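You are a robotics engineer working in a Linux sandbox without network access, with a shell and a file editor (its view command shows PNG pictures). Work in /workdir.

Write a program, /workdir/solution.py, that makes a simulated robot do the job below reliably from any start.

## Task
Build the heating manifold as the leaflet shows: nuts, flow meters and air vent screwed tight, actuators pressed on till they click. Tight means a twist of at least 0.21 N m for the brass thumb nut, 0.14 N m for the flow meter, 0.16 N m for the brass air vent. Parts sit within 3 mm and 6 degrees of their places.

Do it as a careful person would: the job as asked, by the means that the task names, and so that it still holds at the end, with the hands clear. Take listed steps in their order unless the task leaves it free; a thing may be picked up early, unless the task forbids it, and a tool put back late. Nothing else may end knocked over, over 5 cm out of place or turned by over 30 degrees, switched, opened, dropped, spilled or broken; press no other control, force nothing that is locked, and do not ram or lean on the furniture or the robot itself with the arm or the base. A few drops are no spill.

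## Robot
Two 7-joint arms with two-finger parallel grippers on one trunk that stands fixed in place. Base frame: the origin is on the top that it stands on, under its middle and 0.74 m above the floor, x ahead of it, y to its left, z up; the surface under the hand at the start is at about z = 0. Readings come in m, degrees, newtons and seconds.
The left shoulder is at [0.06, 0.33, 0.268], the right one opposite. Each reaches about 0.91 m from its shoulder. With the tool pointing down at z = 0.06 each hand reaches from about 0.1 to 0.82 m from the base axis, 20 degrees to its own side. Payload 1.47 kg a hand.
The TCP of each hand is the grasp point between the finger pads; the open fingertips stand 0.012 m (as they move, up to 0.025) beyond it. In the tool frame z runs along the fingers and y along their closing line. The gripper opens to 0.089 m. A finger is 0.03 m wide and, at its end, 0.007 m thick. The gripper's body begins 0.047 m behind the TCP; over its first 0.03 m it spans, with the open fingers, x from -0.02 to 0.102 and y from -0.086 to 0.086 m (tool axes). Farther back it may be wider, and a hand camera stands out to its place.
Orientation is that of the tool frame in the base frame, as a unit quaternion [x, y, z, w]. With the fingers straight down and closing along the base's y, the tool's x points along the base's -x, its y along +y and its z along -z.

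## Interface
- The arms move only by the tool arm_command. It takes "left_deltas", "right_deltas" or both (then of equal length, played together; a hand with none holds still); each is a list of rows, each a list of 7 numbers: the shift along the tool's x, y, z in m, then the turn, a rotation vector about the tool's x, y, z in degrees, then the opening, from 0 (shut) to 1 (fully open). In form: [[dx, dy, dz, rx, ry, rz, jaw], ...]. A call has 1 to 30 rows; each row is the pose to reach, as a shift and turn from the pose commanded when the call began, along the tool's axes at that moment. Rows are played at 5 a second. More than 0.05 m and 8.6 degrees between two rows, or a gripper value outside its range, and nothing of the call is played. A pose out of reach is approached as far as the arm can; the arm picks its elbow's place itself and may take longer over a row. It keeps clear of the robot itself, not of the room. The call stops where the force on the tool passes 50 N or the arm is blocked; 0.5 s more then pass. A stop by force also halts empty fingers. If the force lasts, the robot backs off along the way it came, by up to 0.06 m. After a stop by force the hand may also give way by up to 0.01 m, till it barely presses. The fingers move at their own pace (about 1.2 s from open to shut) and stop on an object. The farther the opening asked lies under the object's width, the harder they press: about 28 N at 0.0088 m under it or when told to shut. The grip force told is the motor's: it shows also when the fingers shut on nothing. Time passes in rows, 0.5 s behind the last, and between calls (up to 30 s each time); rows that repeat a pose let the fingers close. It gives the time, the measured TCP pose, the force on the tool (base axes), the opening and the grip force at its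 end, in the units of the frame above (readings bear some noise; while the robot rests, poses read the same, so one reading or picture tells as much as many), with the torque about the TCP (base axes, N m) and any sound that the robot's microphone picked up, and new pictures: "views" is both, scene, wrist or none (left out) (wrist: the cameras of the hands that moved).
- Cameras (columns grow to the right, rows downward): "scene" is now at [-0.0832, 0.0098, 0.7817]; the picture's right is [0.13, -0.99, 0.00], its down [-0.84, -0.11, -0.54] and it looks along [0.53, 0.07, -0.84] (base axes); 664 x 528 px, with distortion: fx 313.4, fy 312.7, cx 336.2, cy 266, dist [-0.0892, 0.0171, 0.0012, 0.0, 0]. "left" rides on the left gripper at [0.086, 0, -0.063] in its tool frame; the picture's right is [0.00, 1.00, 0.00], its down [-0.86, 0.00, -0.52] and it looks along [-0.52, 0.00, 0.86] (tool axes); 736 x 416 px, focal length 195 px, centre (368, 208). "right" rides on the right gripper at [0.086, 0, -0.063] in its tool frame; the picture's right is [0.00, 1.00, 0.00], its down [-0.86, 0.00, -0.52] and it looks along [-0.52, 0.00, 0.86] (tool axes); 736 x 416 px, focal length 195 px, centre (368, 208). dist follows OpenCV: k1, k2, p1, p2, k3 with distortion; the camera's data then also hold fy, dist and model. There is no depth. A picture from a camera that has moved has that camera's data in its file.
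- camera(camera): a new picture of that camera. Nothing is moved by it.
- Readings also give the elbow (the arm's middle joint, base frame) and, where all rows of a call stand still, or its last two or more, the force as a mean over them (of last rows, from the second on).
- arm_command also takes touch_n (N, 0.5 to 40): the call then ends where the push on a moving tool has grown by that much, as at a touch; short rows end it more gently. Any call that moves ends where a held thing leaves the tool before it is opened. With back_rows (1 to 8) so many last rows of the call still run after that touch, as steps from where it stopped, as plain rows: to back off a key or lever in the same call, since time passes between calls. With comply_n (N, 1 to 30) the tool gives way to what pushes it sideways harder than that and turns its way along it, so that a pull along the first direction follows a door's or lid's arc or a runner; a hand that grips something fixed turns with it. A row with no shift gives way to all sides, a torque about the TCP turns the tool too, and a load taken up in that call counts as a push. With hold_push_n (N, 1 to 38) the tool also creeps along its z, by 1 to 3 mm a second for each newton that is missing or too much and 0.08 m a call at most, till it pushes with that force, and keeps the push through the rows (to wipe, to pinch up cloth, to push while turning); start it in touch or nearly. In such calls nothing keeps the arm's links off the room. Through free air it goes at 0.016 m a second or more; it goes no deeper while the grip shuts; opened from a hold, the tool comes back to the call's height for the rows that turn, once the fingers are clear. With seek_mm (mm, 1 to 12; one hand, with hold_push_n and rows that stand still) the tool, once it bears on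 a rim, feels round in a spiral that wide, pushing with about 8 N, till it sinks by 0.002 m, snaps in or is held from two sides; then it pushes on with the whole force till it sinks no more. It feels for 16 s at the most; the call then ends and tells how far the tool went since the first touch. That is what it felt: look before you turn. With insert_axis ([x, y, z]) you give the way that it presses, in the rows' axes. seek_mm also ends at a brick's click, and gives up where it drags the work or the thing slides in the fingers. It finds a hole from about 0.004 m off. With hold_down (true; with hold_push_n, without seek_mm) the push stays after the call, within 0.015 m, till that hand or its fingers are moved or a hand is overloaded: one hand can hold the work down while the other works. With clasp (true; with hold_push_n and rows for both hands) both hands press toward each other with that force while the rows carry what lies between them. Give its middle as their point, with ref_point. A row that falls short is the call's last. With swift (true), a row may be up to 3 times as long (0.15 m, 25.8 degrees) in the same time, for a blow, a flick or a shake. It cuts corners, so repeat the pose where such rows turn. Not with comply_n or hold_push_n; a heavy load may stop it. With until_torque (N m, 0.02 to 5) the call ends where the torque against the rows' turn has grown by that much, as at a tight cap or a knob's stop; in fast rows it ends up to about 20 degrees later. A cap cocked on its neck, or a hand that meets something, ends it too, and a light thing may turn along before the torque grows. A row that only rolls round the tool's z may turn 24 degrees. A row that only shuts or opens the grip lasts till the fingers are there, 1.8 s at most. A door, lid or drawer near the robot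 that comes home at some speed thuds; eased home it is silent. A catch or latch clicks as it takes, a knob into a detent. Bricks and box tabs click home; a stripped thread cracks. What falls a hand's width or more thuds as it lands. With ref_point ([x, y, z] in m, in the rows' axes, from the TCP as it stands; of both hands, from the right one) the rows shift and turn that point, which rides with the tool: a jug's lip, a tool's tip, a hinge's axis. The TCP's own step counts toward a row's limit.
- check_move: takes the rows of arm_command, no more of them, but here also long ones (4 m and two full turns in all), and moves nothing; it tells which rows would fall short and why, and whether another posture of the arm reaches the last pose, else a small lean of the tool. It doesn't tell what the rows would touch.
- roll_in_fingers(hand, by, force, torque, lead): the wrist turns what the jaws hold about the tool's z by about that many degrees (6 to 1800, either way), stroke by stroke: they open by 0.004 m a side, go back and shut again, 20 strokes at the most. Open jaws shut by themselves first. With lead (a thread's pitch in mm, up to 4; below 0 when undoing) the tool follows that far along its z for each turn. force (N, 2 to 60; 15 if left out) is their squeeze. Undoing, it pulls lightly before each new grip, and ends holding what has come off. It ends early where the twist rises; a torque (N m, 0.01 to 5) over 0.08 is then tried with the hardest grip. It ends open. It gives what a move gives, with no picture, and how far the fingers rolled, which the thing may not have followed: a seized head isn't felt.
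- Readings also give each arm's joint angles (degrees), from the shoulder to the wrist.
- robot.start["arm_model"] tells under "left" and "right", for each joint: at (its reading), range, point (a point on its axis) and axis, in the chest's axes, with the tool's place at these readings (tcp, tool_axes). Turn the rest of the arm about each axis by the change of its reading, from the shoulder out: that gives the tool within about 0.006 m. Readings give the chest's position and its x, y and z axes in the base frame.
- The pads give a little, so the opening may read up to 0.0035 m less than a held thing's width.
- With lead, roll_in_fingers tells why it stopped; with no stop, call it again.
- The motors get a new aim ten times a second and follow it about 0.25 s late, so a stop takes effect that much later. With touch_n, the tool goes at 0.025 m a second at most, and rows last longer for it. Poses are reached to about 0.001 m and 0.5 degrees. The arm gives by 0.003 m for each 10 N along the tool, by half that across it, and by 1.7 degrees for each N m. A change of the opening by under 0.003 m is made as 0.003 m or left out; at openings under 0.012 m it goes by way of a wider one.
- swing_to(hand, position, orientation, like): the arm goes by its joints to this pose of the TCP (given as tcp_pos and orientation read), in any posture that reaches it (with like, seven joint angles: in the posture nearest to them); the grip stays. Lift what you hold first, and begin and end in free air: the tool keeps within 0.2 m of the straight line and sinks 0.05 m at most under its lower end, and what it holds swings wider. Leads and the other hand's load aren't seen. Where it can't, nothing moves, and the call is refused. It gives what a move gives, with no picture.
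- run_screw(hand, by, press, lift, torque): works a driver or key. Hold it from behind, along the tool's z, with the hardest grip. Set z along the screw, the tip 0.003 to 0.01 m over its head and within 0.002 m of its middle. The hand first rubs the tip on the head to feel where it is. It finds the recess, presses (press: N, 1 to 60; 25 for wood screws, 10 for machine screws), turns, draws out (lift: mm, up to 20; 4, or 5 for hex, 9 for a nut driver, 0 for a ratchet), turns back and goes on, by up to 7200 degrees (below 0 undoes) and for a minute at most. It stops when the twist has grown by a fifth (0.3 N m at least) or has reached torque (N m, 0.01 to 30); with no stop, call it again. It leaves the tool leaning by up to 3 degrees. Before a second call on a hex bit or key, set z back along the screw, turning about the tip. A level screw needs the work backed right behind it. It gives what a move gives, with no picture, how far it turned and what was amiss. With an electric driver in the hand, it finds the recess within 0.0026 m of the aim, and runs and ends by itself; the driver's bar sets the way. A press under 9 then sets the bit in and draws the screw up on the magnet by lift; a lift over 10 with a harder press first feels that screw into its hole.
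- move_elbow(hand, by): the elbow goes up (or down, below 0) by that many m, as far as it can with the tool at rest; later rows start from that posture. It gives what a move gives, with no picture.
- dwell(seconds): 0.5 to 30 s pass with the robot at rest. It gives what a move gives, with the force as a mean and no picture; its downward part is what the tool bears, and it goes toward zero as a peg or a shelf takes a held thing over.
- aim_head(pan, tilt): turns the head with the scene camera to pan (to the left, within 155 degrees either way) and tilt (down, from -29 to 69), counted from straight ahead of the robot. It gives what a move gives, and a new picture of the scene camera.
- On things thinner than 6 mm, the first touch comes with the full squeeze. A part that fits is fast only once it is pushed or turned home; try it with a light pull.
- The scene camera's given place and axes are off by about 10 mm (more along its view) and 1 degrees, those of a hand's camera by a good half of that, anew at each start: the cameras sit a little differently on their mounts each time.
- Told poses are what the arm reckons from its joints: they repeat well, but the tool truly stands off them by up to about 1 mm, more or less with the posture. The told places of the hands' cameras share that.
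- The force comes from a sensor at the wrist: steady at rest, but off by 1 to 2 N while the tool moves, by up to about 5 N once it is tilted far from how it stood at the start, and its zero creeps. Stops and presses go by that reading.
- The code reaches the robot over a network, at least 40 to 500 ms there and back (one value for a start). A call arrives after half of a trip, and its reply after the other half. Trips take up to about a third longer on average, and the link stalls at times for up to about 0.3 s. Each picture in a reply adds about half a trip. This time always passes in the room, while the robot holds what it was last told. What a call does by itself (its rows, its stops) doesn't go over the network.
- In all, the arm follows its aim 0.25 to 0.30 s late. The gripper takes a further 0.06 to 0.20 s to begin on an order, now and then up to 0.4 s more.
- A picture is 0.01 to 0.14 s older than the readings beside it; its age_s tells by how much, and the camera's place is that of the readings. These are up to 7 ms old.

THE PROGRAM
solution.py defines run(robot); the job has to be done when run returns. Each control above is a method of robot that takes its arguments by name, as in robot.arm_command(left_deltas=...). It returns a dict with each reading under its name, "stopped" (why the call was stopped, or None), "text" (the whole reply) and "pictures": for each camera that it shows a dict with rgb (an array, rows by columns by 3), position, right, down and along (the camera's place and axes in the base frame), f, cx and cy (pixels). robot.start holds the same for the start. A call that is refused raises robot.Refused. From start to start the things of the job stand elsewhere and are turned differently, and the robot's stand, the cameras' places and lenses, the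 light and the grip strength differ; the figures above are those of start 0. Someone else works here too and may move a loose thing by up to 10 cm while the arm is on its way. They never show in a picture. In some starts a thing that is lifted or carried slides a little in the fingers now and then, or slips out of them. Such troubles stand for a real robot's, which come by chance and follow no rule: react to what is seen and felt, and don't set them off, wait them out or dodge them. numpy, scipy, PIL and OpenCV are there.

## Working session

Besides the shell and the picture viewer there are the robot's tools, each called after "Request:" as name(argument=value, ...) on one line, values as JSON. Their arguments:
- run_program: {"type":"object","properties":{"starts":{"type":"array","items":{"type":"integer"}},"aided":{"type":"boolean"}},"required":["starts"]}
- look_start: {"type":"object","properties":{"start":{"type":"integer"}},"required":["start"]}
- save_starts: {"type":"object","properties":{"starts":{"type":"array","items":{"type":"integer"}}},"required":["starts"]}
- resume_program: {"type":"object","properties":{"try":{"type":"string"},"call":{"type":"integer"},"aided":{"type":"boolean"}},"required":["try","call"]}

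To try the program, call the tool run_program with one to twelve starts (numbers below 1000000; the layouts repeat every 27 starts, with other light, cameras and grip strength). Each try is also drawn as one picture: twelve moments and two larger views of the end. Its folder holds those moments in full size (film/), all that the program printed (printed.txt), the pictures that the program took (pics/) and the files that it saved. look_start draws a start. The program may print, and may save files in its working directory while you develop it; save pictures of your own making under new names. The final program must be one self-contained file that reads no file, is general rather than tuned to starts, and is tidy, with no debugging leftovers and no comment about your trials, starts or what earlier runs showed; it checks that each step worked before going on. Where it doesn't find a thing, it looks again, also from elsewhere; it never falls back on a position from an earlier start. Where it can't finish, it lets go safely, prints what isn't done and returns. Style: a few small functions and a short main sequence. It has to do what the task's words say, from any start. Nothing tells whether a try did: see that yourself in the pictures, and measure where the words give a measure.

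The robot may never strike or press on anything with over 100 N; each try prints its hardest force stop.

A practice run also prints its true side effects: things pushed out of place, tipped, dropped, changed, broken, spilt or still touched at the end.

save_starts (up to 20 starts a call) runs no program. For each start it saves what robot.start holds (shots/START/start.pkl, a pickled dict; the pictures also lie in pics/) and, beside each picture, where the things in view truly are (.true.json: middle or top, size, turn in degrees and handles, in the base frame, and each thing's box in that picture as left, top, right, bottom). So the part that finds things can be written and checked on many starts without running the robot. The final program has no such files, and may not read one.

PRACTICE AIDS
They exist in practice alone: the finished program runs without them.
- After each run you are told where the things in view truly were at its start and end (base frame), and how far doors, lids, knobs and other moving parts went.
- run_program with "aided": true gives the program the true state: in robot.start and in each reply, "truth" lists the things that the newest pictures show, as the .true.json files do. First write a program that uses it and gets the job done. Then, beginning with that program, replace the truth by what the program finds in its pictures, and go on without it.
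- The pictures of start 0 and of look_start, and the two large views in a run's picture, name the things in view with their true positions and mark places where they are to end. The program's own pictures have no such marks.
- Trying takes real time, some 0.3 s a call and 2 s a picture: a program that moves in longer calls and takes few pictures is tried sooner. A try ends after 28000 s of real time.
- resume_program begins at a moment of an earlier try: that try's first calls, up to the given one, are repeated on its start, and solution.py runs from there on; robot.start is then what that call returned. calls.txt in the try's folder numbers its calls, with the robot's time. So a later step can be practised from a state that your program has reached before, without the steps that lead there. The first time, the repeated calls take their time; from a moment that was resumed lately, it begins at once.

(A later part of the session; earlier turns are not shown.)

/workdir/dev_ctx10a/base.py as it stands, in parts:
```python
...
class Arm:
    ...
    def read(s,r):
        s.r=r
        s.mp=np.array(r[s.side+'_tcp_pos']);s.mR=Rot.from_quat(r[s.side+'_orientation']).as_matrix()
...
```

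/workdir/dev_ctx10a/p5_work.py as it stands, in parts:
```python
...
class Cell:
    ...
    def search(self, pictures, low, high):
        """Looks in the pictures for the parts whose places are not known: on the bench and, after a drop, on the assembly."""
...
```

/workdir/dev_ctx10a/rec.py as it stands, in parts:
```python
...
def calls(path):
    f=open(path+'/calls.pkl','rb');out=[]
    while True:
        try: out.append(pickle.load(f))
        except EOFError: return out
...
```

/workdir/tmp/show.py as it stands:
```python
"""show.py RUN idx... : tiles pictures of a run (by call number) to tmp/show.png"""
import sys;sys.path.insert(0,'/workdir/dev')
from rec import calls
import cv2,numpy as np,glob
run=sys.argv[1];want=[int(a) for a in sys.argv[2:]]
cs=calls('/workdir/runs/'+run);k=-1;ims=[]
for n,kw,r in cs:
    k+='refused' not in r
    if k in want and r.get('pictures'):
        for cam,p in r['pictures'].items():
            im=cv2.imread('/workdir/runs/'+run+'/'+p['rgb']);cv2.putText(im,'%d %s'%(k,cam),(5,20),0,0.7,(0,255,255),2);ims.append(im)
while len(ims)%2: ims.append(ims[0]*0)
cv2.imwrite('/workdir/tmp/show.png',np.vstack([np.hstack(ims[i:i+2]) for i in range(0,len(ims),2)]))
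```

View /workdir/tmp/show.png

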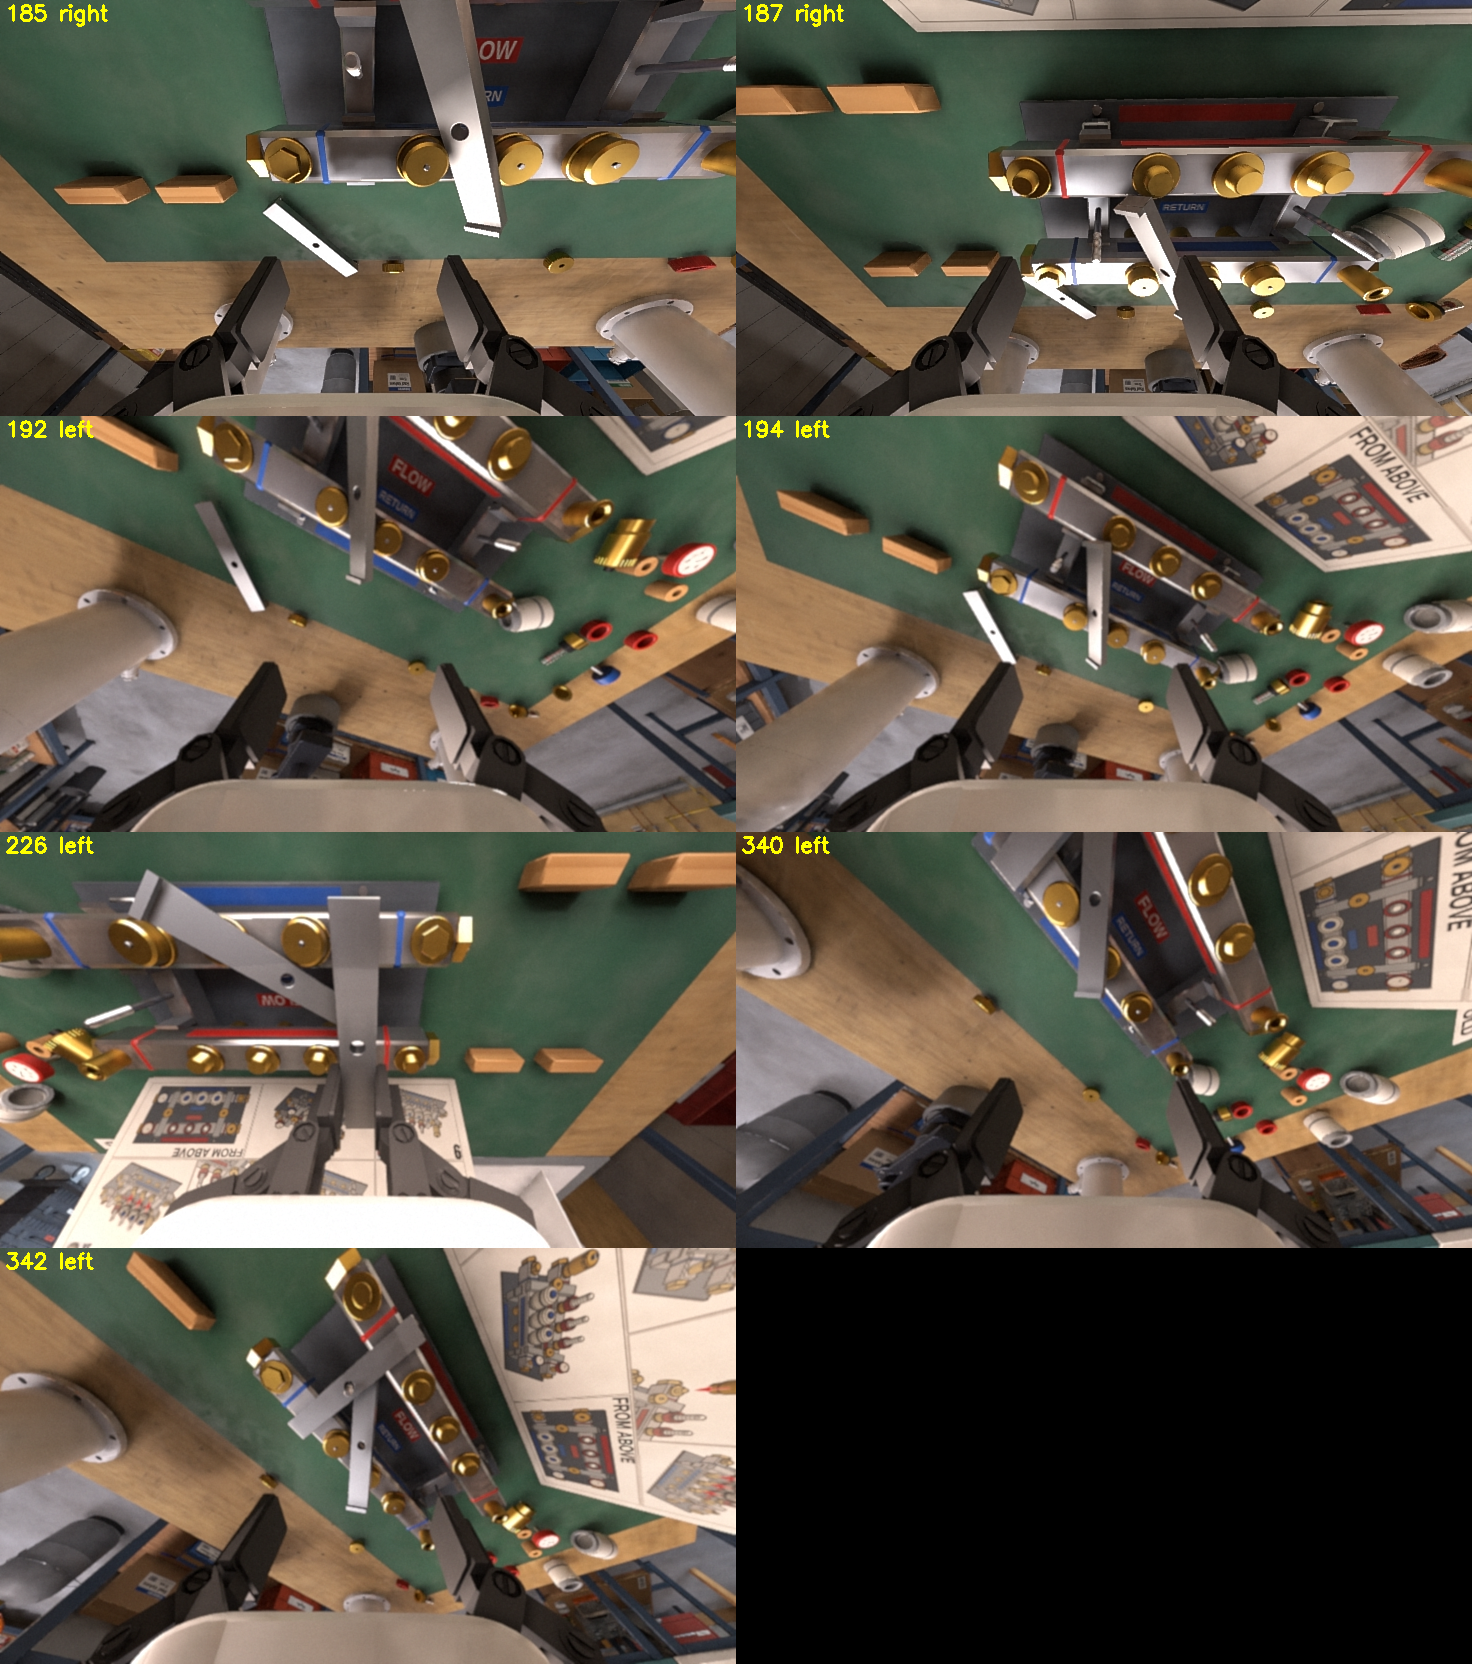

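```bash
cd /workdir; cat > tmp/slips.py <<'E'
import sys,glob,re;sys.path.insert(0,'/workdir/dev')
import rec,numpy as np
for p in sorted(glob.glob('/workdir/runs/'+sys.argv[1]+'_*')):
    L=open(p+'/notes.txt').read().split('\n')
    sl=[(i,int(l[1:].split()[0]),l.split('the ')[1][:-8]) for i,l in enumerate(L) if l.endswith('slipped')]
    if not sl: continue
    cs=[c for c in rec.calls(p) if 'refused' not in c[2]];b=np.array(eval(re.search(r'base (\[.*?\])',L[0])[1]))
    for i,n,kind in sl:
        name,kw,r=cs[n];side='left' if 'left_deltas' in kw or kw.get('hand')=='left' else 'right'
        pos=np.array(r[side+'_tcp_pos'])*1000;rel=pos-[b[0],b[1],0]
        nxt=next((l for l in L[i+1:] if ' take ' in l),'')
        print(p[-3:],n,kind,rel.round().astype(int),'ON' if abs(rel[0])<85 and abs(rel[1])<160 else '',(r.get('stopped') or '')[11:18],len(kw.get(side+'_deltas',[])),'|',re.sub(r'\{.*?\}| tilt.*','',nxt)[:60])
E
python3 tmp/slips.py '02[4578]'; python3 tmp/show.py 028_start219 95 101 102 104
```

```text
149 160 strap [-113  150  169]  row 4 ( 14 | [177 385s] take strap(181,131,17|180) right
149 234 nut [  85 -191  107]  row 4 ( 4 | [247 519s] take nut(437,-189,16|0) right
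149 617 actuator [ 155 -380  108]  row 4 ( 4 | [630 1955s] take actuator(374,-349,30|90) right
149 692 actuator [  36 -406  107]  row 4 ( 4 | [704 2107s] take actuator(375,-383,30|90) right
151 69 red bar [-38 378 248]  row 4 ( 14 | [82 215s] take blue bar(360,343,51|0) left
151 465 meter [-239 -200   95]  row 4 ( 4 | [477 1328s] take meter(141,-116,13|85) left
162 210 nut [-133 -212  160]  row 7 ( 19 | [230 536s] take nut(195,88,7|13) left
165 89 blue bar [-115  107  105]  row 4 ( 4 | [110 289s] take blue bar(250,176,38|89) left
167 66 blue bar [  1 246 136]  row 4 ( 4 | [78 220s] take blue bar(411,293,52|0) left
167 306 meter [-112 -412  108]  row 4 ( 4 | [318 1031s] take meter(293,-364,19|97) right
167 422 meter [ -28 -324   55]  row 4 ( 4 | [437 1458s] take meter(351,-281,21|97) right
167 425 meter [ -28 -325   80]  row 3 ( 6 | [437 1458s] take meter(351,-281,21|97) right
179 190 nut [ -88 -187  107]  row 4 ( 4 | [209 490s] take nut(320,-186,16|0) right
179 738 actuator [-160    9  108]  row 4 ( 4 | [755 2232s] take actuator(428,-376,29|90) right
187 548 vent [ 101 -328  196]  row 4 ( 21 | [560 1719s] take vent(457,-349,29|101) right
192 90 blue bar [-114  107  105]  row 4 ( 4 | [103 296s] take blue bar(254,181,38|89) left
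192 110 blue bar [-74 135 179] ON row 4 ( 15 | [123 341s] take blue bar(267,247,38|53) left
192 129 blue bar [-90 256 129]  row 4 ( 4 | [142 387s] take red bar(421,462,46|0) left
194 275 nut [-164    3  106]  row 4 ( 4 | [287 854s] take nut(243,54,16|0) left
194 374 meter [-175 -395  111]  row 4 ( 4 | [390 1358s] take meter(216,-368,18|102) left
195 294 meter [ -71 -289  108]  row 4 ( 4 | [306 1077s] take meter(321,-344,20|97) right
195 313 meter [ -61 -262  213]  row 5 ( 29 | [325 1114s] take meter(244,-380,20|97) right
195 676 actuator [ -11 -336  108]  row 4 ( 4 | [688 2079s] take actuator(395,-380,30|90) right
201 544 meter [-179 -272  144]  row 3 ( 22 | [565 1630s] take meter(428,-300,20|97) right
206 68 blue bar [-35  51 213] ON row 12  15 | [85 240s] take blue bar(319,59,49|42) left
206 190 strap [-139  137  169]  row 5 ( 14 | [202 452s] take strap(199,145,11|6) left
206 421 meter [ -91 -252  108]  row 4 ( 4 | [433 1361s] take meter(382,-243,20|97) right
207 353 strap [-170 -122  105]  row 4 ( 4 | [365 846s] take strap(191,-11,12|3) right
215 93 red bar [ 45   0 147] ON row 4 ( 5 | [105 320s] take red bar(403,-1,67|55) left
215 162 red bar [-168  -48  130]  row 4 ( 4 | [174 486s] take red bar(190,-49,47|0) right
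215 214 strap [-221   33  105]  row 4 ( 4 | [230 601s] take strap(140,29,11|5) left
221 179 strap [  0  86 160] ON row 16  16 | [194 478s] take strap(385,88,97|85) left
228 140 strap [-174   98  107]  row 4 ( 4 | [152 397s] take strap(236,95,16|0) left
228 608 vent [-304 -178  101]  row 4 ( 4 | [622 2019s] take vent(92,-203,15|90) right
231 589 actuator [ -32 -460   97]  row 4 ( 4 | [601 1896s] take actuator(288,-407,20|90) right
231 713 actuator [  99 -217  339]  row 10  25 | [726 2159s] take actuator(618,-220,30|90) right
```

View /workdir/tmp/show.png

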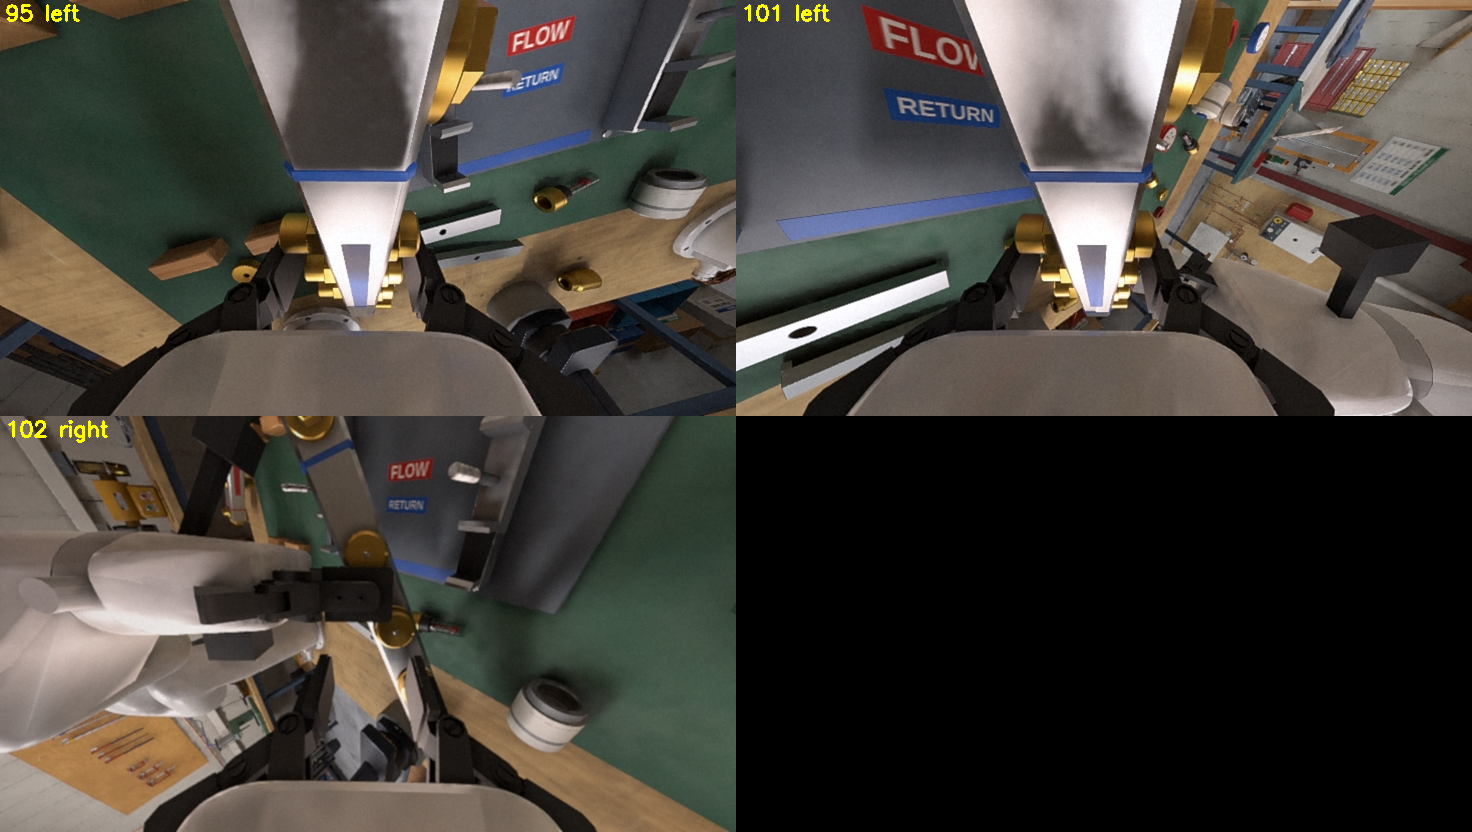

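```bash
cd /workdir; for r in 222 225 228 231 233 234 237 239 240 242; do echo "== $r $(tail -1 runs/028_start$r/notes.txt)"; grep -e TROUBLE -e STUCK -e sought -e short -e gone -e push -e SLID runs/028_start$r/notes.txt | cut -c1-150; done; grep -n "^\[67[0-9] \|^\[68[0-9] " runs/028_start225/notes.txt | cut -c1-200
```

```text
== 222 [790 2252s] end real 3373 cpu 241
[697 2088s] short 0.302 width 24.7 36
[697 2088s] TROUBLE the fingers did not close on the blue thermometer
== 225 [807 2454s] end real 3649 cpu 291
[149 365s] short 8.14 width 35.9 20
[149 365s] TROUBLE the fingers did not close on the strap
[552 1874s] hold vent(270,0,111|45){-0.0,-1.3,0.6|0} 1.22 0.321 30.4 SLID [-3.8,0.0,9.2] 0.431
== 228 [878 2655s] end real 3750 cpu 308
[140 379s] TROUBLE the strap slipped
[182 468s] short 0.422 width 8 20
[182 468s] TROUBLE the fingers did not close on the strap
[608 1987s] TROUBLE the vent slipped
== 231 [851 2400s] end real 3410 cpu 273
[320 1098s] gone meter(248,432,20|97) [-2.3,0.0]
[589 1877s] TROUBLE the actuator slipped
[713 2138s] TROUBLE the actuator slipped
== 233 [754 2120s] end real 3163 cpu 279
[87 226s] short 0.487 width 38.1 32
[87 226s] TROUBLE the fingers did not close on the red bar
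[667 1969s] hold actuator(271,-7,143|50){-1.1,8.1,6.4|-5} 1.15 0.141 42 SLID [1.0,-0.0,3.9] 1.06
== 234 [815 2458s] end real 3492 cpu 277
[393 1423s] hold meter(159,-208,81|79){0.7,0.8,0.3|6} 0.767 0.254 14.9 SLID [2.0,-0.0,4.6] 0.329
== 237 [805 2361s] end real 3476 cpu 277
[684 2134s] short 0.42 width 39.6 51
[684 2134s] TROUBLE the fingers did not close on the actuator
== 239 [814 2373s] end real 3435 cpu 252
[218 533s] short 0.699 width 17.3 28
[218 533s] TROUBLE the fingers did not close on the nut
== 240 [794 2482s] end real 3549 cpu 243
== 242 [772 2205s] end real 3259 cpu 237
199:[672 2199s] track [-0.06,0.37] -0.0114 base [408.8,101.7] [0.13,0.39] [1.2,0.3] [1.95,0.52]
200:[672 2199s] inspect actuator(364,101,106|0){-0.1,-1.0,1.8|0} [0.5,0.3,-2.3] [-0.0,0.0,0.0] [1.93,0.58]
201:[675 2210s] press 10 [365.0,100.9,157.3] [-2.3,2.3,10.3] [1.25,-1.04,-0.0] 
202:[676 2212s] press 14 [364.7,101.1,157.1] [-1.5,1.5,13.2] [0.83,-0.73,-0.0] 
203:[677 2214s] press 18 [364.6,101.3,157.0] [-1.2,0.8,18.7] [0.68,-0.42,-0.0] 
204:[678 2216s] press 22 [364.5,100.9,158.3] [0.0,0.9,4.5] [0.4,-0.83,-0.0] stops so far: 1, the hardest at 50 N | stopped in row 6 (left hand): the force on the tool passed its limit at 5
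205:[679 2219s] press 26 [367.4,100.1,156.5] [-5.6,3.8,27.2] [4.1,-2.1,-0.0] heard: snap | stops so far: 1, the hardest at 50 N
206:[680 2220s] === step 15
207:[688 2240s] take actuator(299,-211,30|90) right tilt 0 cost 95 fits 0 spare 16
```

```bash
cd /workdir; ls dev tmp | head -120; wc -l dev/p*.py
```

```text
dev:
__pycache__
ba.py
base.py
build.py
data.py
ds.py
ev.py
geo.py
harness.py
p0_head.py
p1_shapes.py
p2_see.py
p3_arm.py
p4_plan.py
p5_work.py
p6_job.py
rec.py
sheet.py
up.py
view.py

tmp:
a.png
bar1.py
bar2.py
bar3.py
bar4.pkl
bar4.py
bar5.py
barlib.py
bars
bench.py
cal.pkl
cal1.py
cal2.py
cal3.py
cal4.py
cal5.py
cal_0.pkl
cal_1.pkl
cal_10.pkl
cal_11.pkl
cal_12.pkl
cal_13.pkl
cal_14.pkl
cal_15.pkl
cal_16.pkl
cal_17.pkl
cal_18.pkl
cal_19.pkl
cal_2.pkl
cal_20.pkl
cal_21.pkl
cal_22.pkl
cal_23.pkl
cal_24.pkl
cal_25.pkl
cal_26.pkl
cal_3.pkl
cal_4.pkl
cal_5.pkl
cal_6.pkl
cal_7.pkl
cal_8.pkl
cal_9.pkl
cl.py
clean.py
close.pkl
close.py
close2.pkl
col.py
cover.py
d1.py
d2.py
dry.out
dry.py
dry.txt
e1.py
e10a.py
e2.py
e8a.py
e8b.py
e9a.py
edit.py
ev1.py
ex1.py
ex2.py
f_009_start3.txt
f_009_start6.txt
fin.py
find1.py
find2.py
found_0.pkl
found_009_start15.pkl
found_009_start3.pkl
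found_009_start5.pkl
found_009_start6.pkl
found_1.pkl
found_10.pkl
found_11.pkl
found_12.pkl
found_13.pkl
found_14.pkl
found_15.pkl
found_16.pkl
found_17.pkl
found_18.pkl
found_19.pkl
found_2.pkl
found_20.pkl
found_21.pkl
found_22.pkl
found_23.pkl
found_24.pkl
found_25.pkl
found_26.pkl
found_3.pkl
found_4.pkl
found_5.pkl
    86 dev/p0_head.py
   283 dev/p1_shapes.py
   450 dev/p2_see.py
   265 dev/p3_arm.py
   352 dev/p4_plan.py
   278 dev/p5_work.py
   199 dev/p6_job.py
  1913 total
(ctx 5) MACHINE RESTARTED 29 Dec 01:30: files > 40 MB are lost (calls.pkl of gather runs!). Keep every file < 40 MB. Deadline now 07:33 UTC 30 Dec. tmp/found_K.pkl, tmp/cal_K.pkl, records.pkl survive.
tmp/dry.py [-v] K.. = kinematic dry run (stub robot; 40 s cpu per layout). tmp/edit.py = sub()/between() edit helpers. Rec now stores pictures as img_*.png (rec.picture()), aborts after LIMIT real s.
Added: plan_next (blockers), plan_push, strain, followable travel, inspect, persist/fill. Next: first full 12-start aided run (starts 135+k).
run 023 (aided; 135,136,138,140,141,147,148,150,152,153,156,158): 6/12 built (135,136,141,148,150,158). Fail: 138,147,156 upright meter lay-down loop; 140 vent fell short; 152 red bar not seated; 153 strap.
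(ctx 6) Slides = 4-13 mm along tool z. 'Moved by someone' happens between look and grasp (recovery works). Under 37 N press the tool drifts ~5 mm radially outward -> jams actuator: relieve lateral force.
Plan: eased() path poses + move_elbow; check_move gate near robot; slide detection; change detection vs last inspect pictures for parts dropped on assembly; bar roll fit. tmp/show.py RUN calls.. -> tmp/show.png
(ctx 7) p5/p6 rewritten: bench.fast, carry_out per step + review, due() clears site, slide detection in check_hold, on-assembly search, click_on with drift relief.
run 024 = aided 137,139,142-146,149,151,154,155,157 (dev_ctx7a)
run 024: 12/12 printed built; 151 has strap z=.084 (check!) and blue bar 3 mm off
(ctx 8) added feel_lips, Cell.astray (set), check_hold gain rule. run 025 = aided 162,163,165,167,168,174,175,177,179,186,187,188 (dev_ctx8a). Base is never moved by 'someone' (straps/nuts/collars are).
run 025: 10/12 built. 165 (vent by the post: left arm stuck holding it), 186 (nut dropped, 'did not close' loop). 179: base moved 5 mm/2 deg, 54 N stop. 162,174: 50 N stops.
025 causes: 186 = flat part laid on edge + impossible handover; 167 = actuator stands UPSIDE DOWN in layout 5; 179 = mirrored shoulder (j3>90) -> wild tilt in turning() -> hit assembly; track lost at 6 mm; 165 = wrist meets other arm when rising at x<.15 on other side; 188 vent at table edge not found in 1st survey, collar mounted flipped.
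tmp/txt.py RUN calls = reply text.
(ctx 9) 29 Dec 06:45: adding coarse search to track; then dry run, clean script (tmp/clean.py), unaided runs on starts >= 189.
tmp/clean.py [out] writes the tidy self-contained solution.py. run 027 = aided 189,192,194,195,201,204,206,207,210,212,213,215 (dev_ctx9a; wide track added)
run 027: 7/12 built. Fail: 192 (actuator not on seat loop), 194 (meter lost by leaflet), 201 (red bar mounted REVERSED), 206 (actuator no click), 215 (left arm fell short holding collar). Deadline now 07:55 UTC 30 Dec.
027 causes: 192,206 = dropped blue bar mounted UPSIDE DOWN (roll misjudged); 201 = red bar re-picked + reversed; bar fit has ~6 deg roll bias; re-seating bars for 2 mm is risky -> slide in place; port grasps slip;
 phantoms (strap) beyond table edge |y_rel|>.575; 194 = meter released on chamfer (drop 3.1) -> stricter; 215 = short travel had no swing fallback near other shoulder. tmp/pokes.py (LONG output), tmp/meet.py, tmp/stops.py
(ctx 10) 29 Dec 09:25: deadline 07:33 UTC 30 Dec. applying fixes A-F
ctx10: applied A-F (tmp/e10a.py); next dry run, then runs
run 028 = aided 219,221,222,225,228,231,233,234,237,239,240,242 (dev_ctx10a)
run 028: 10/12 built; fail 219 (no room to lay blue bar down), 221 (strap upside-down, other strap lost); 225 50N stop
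```

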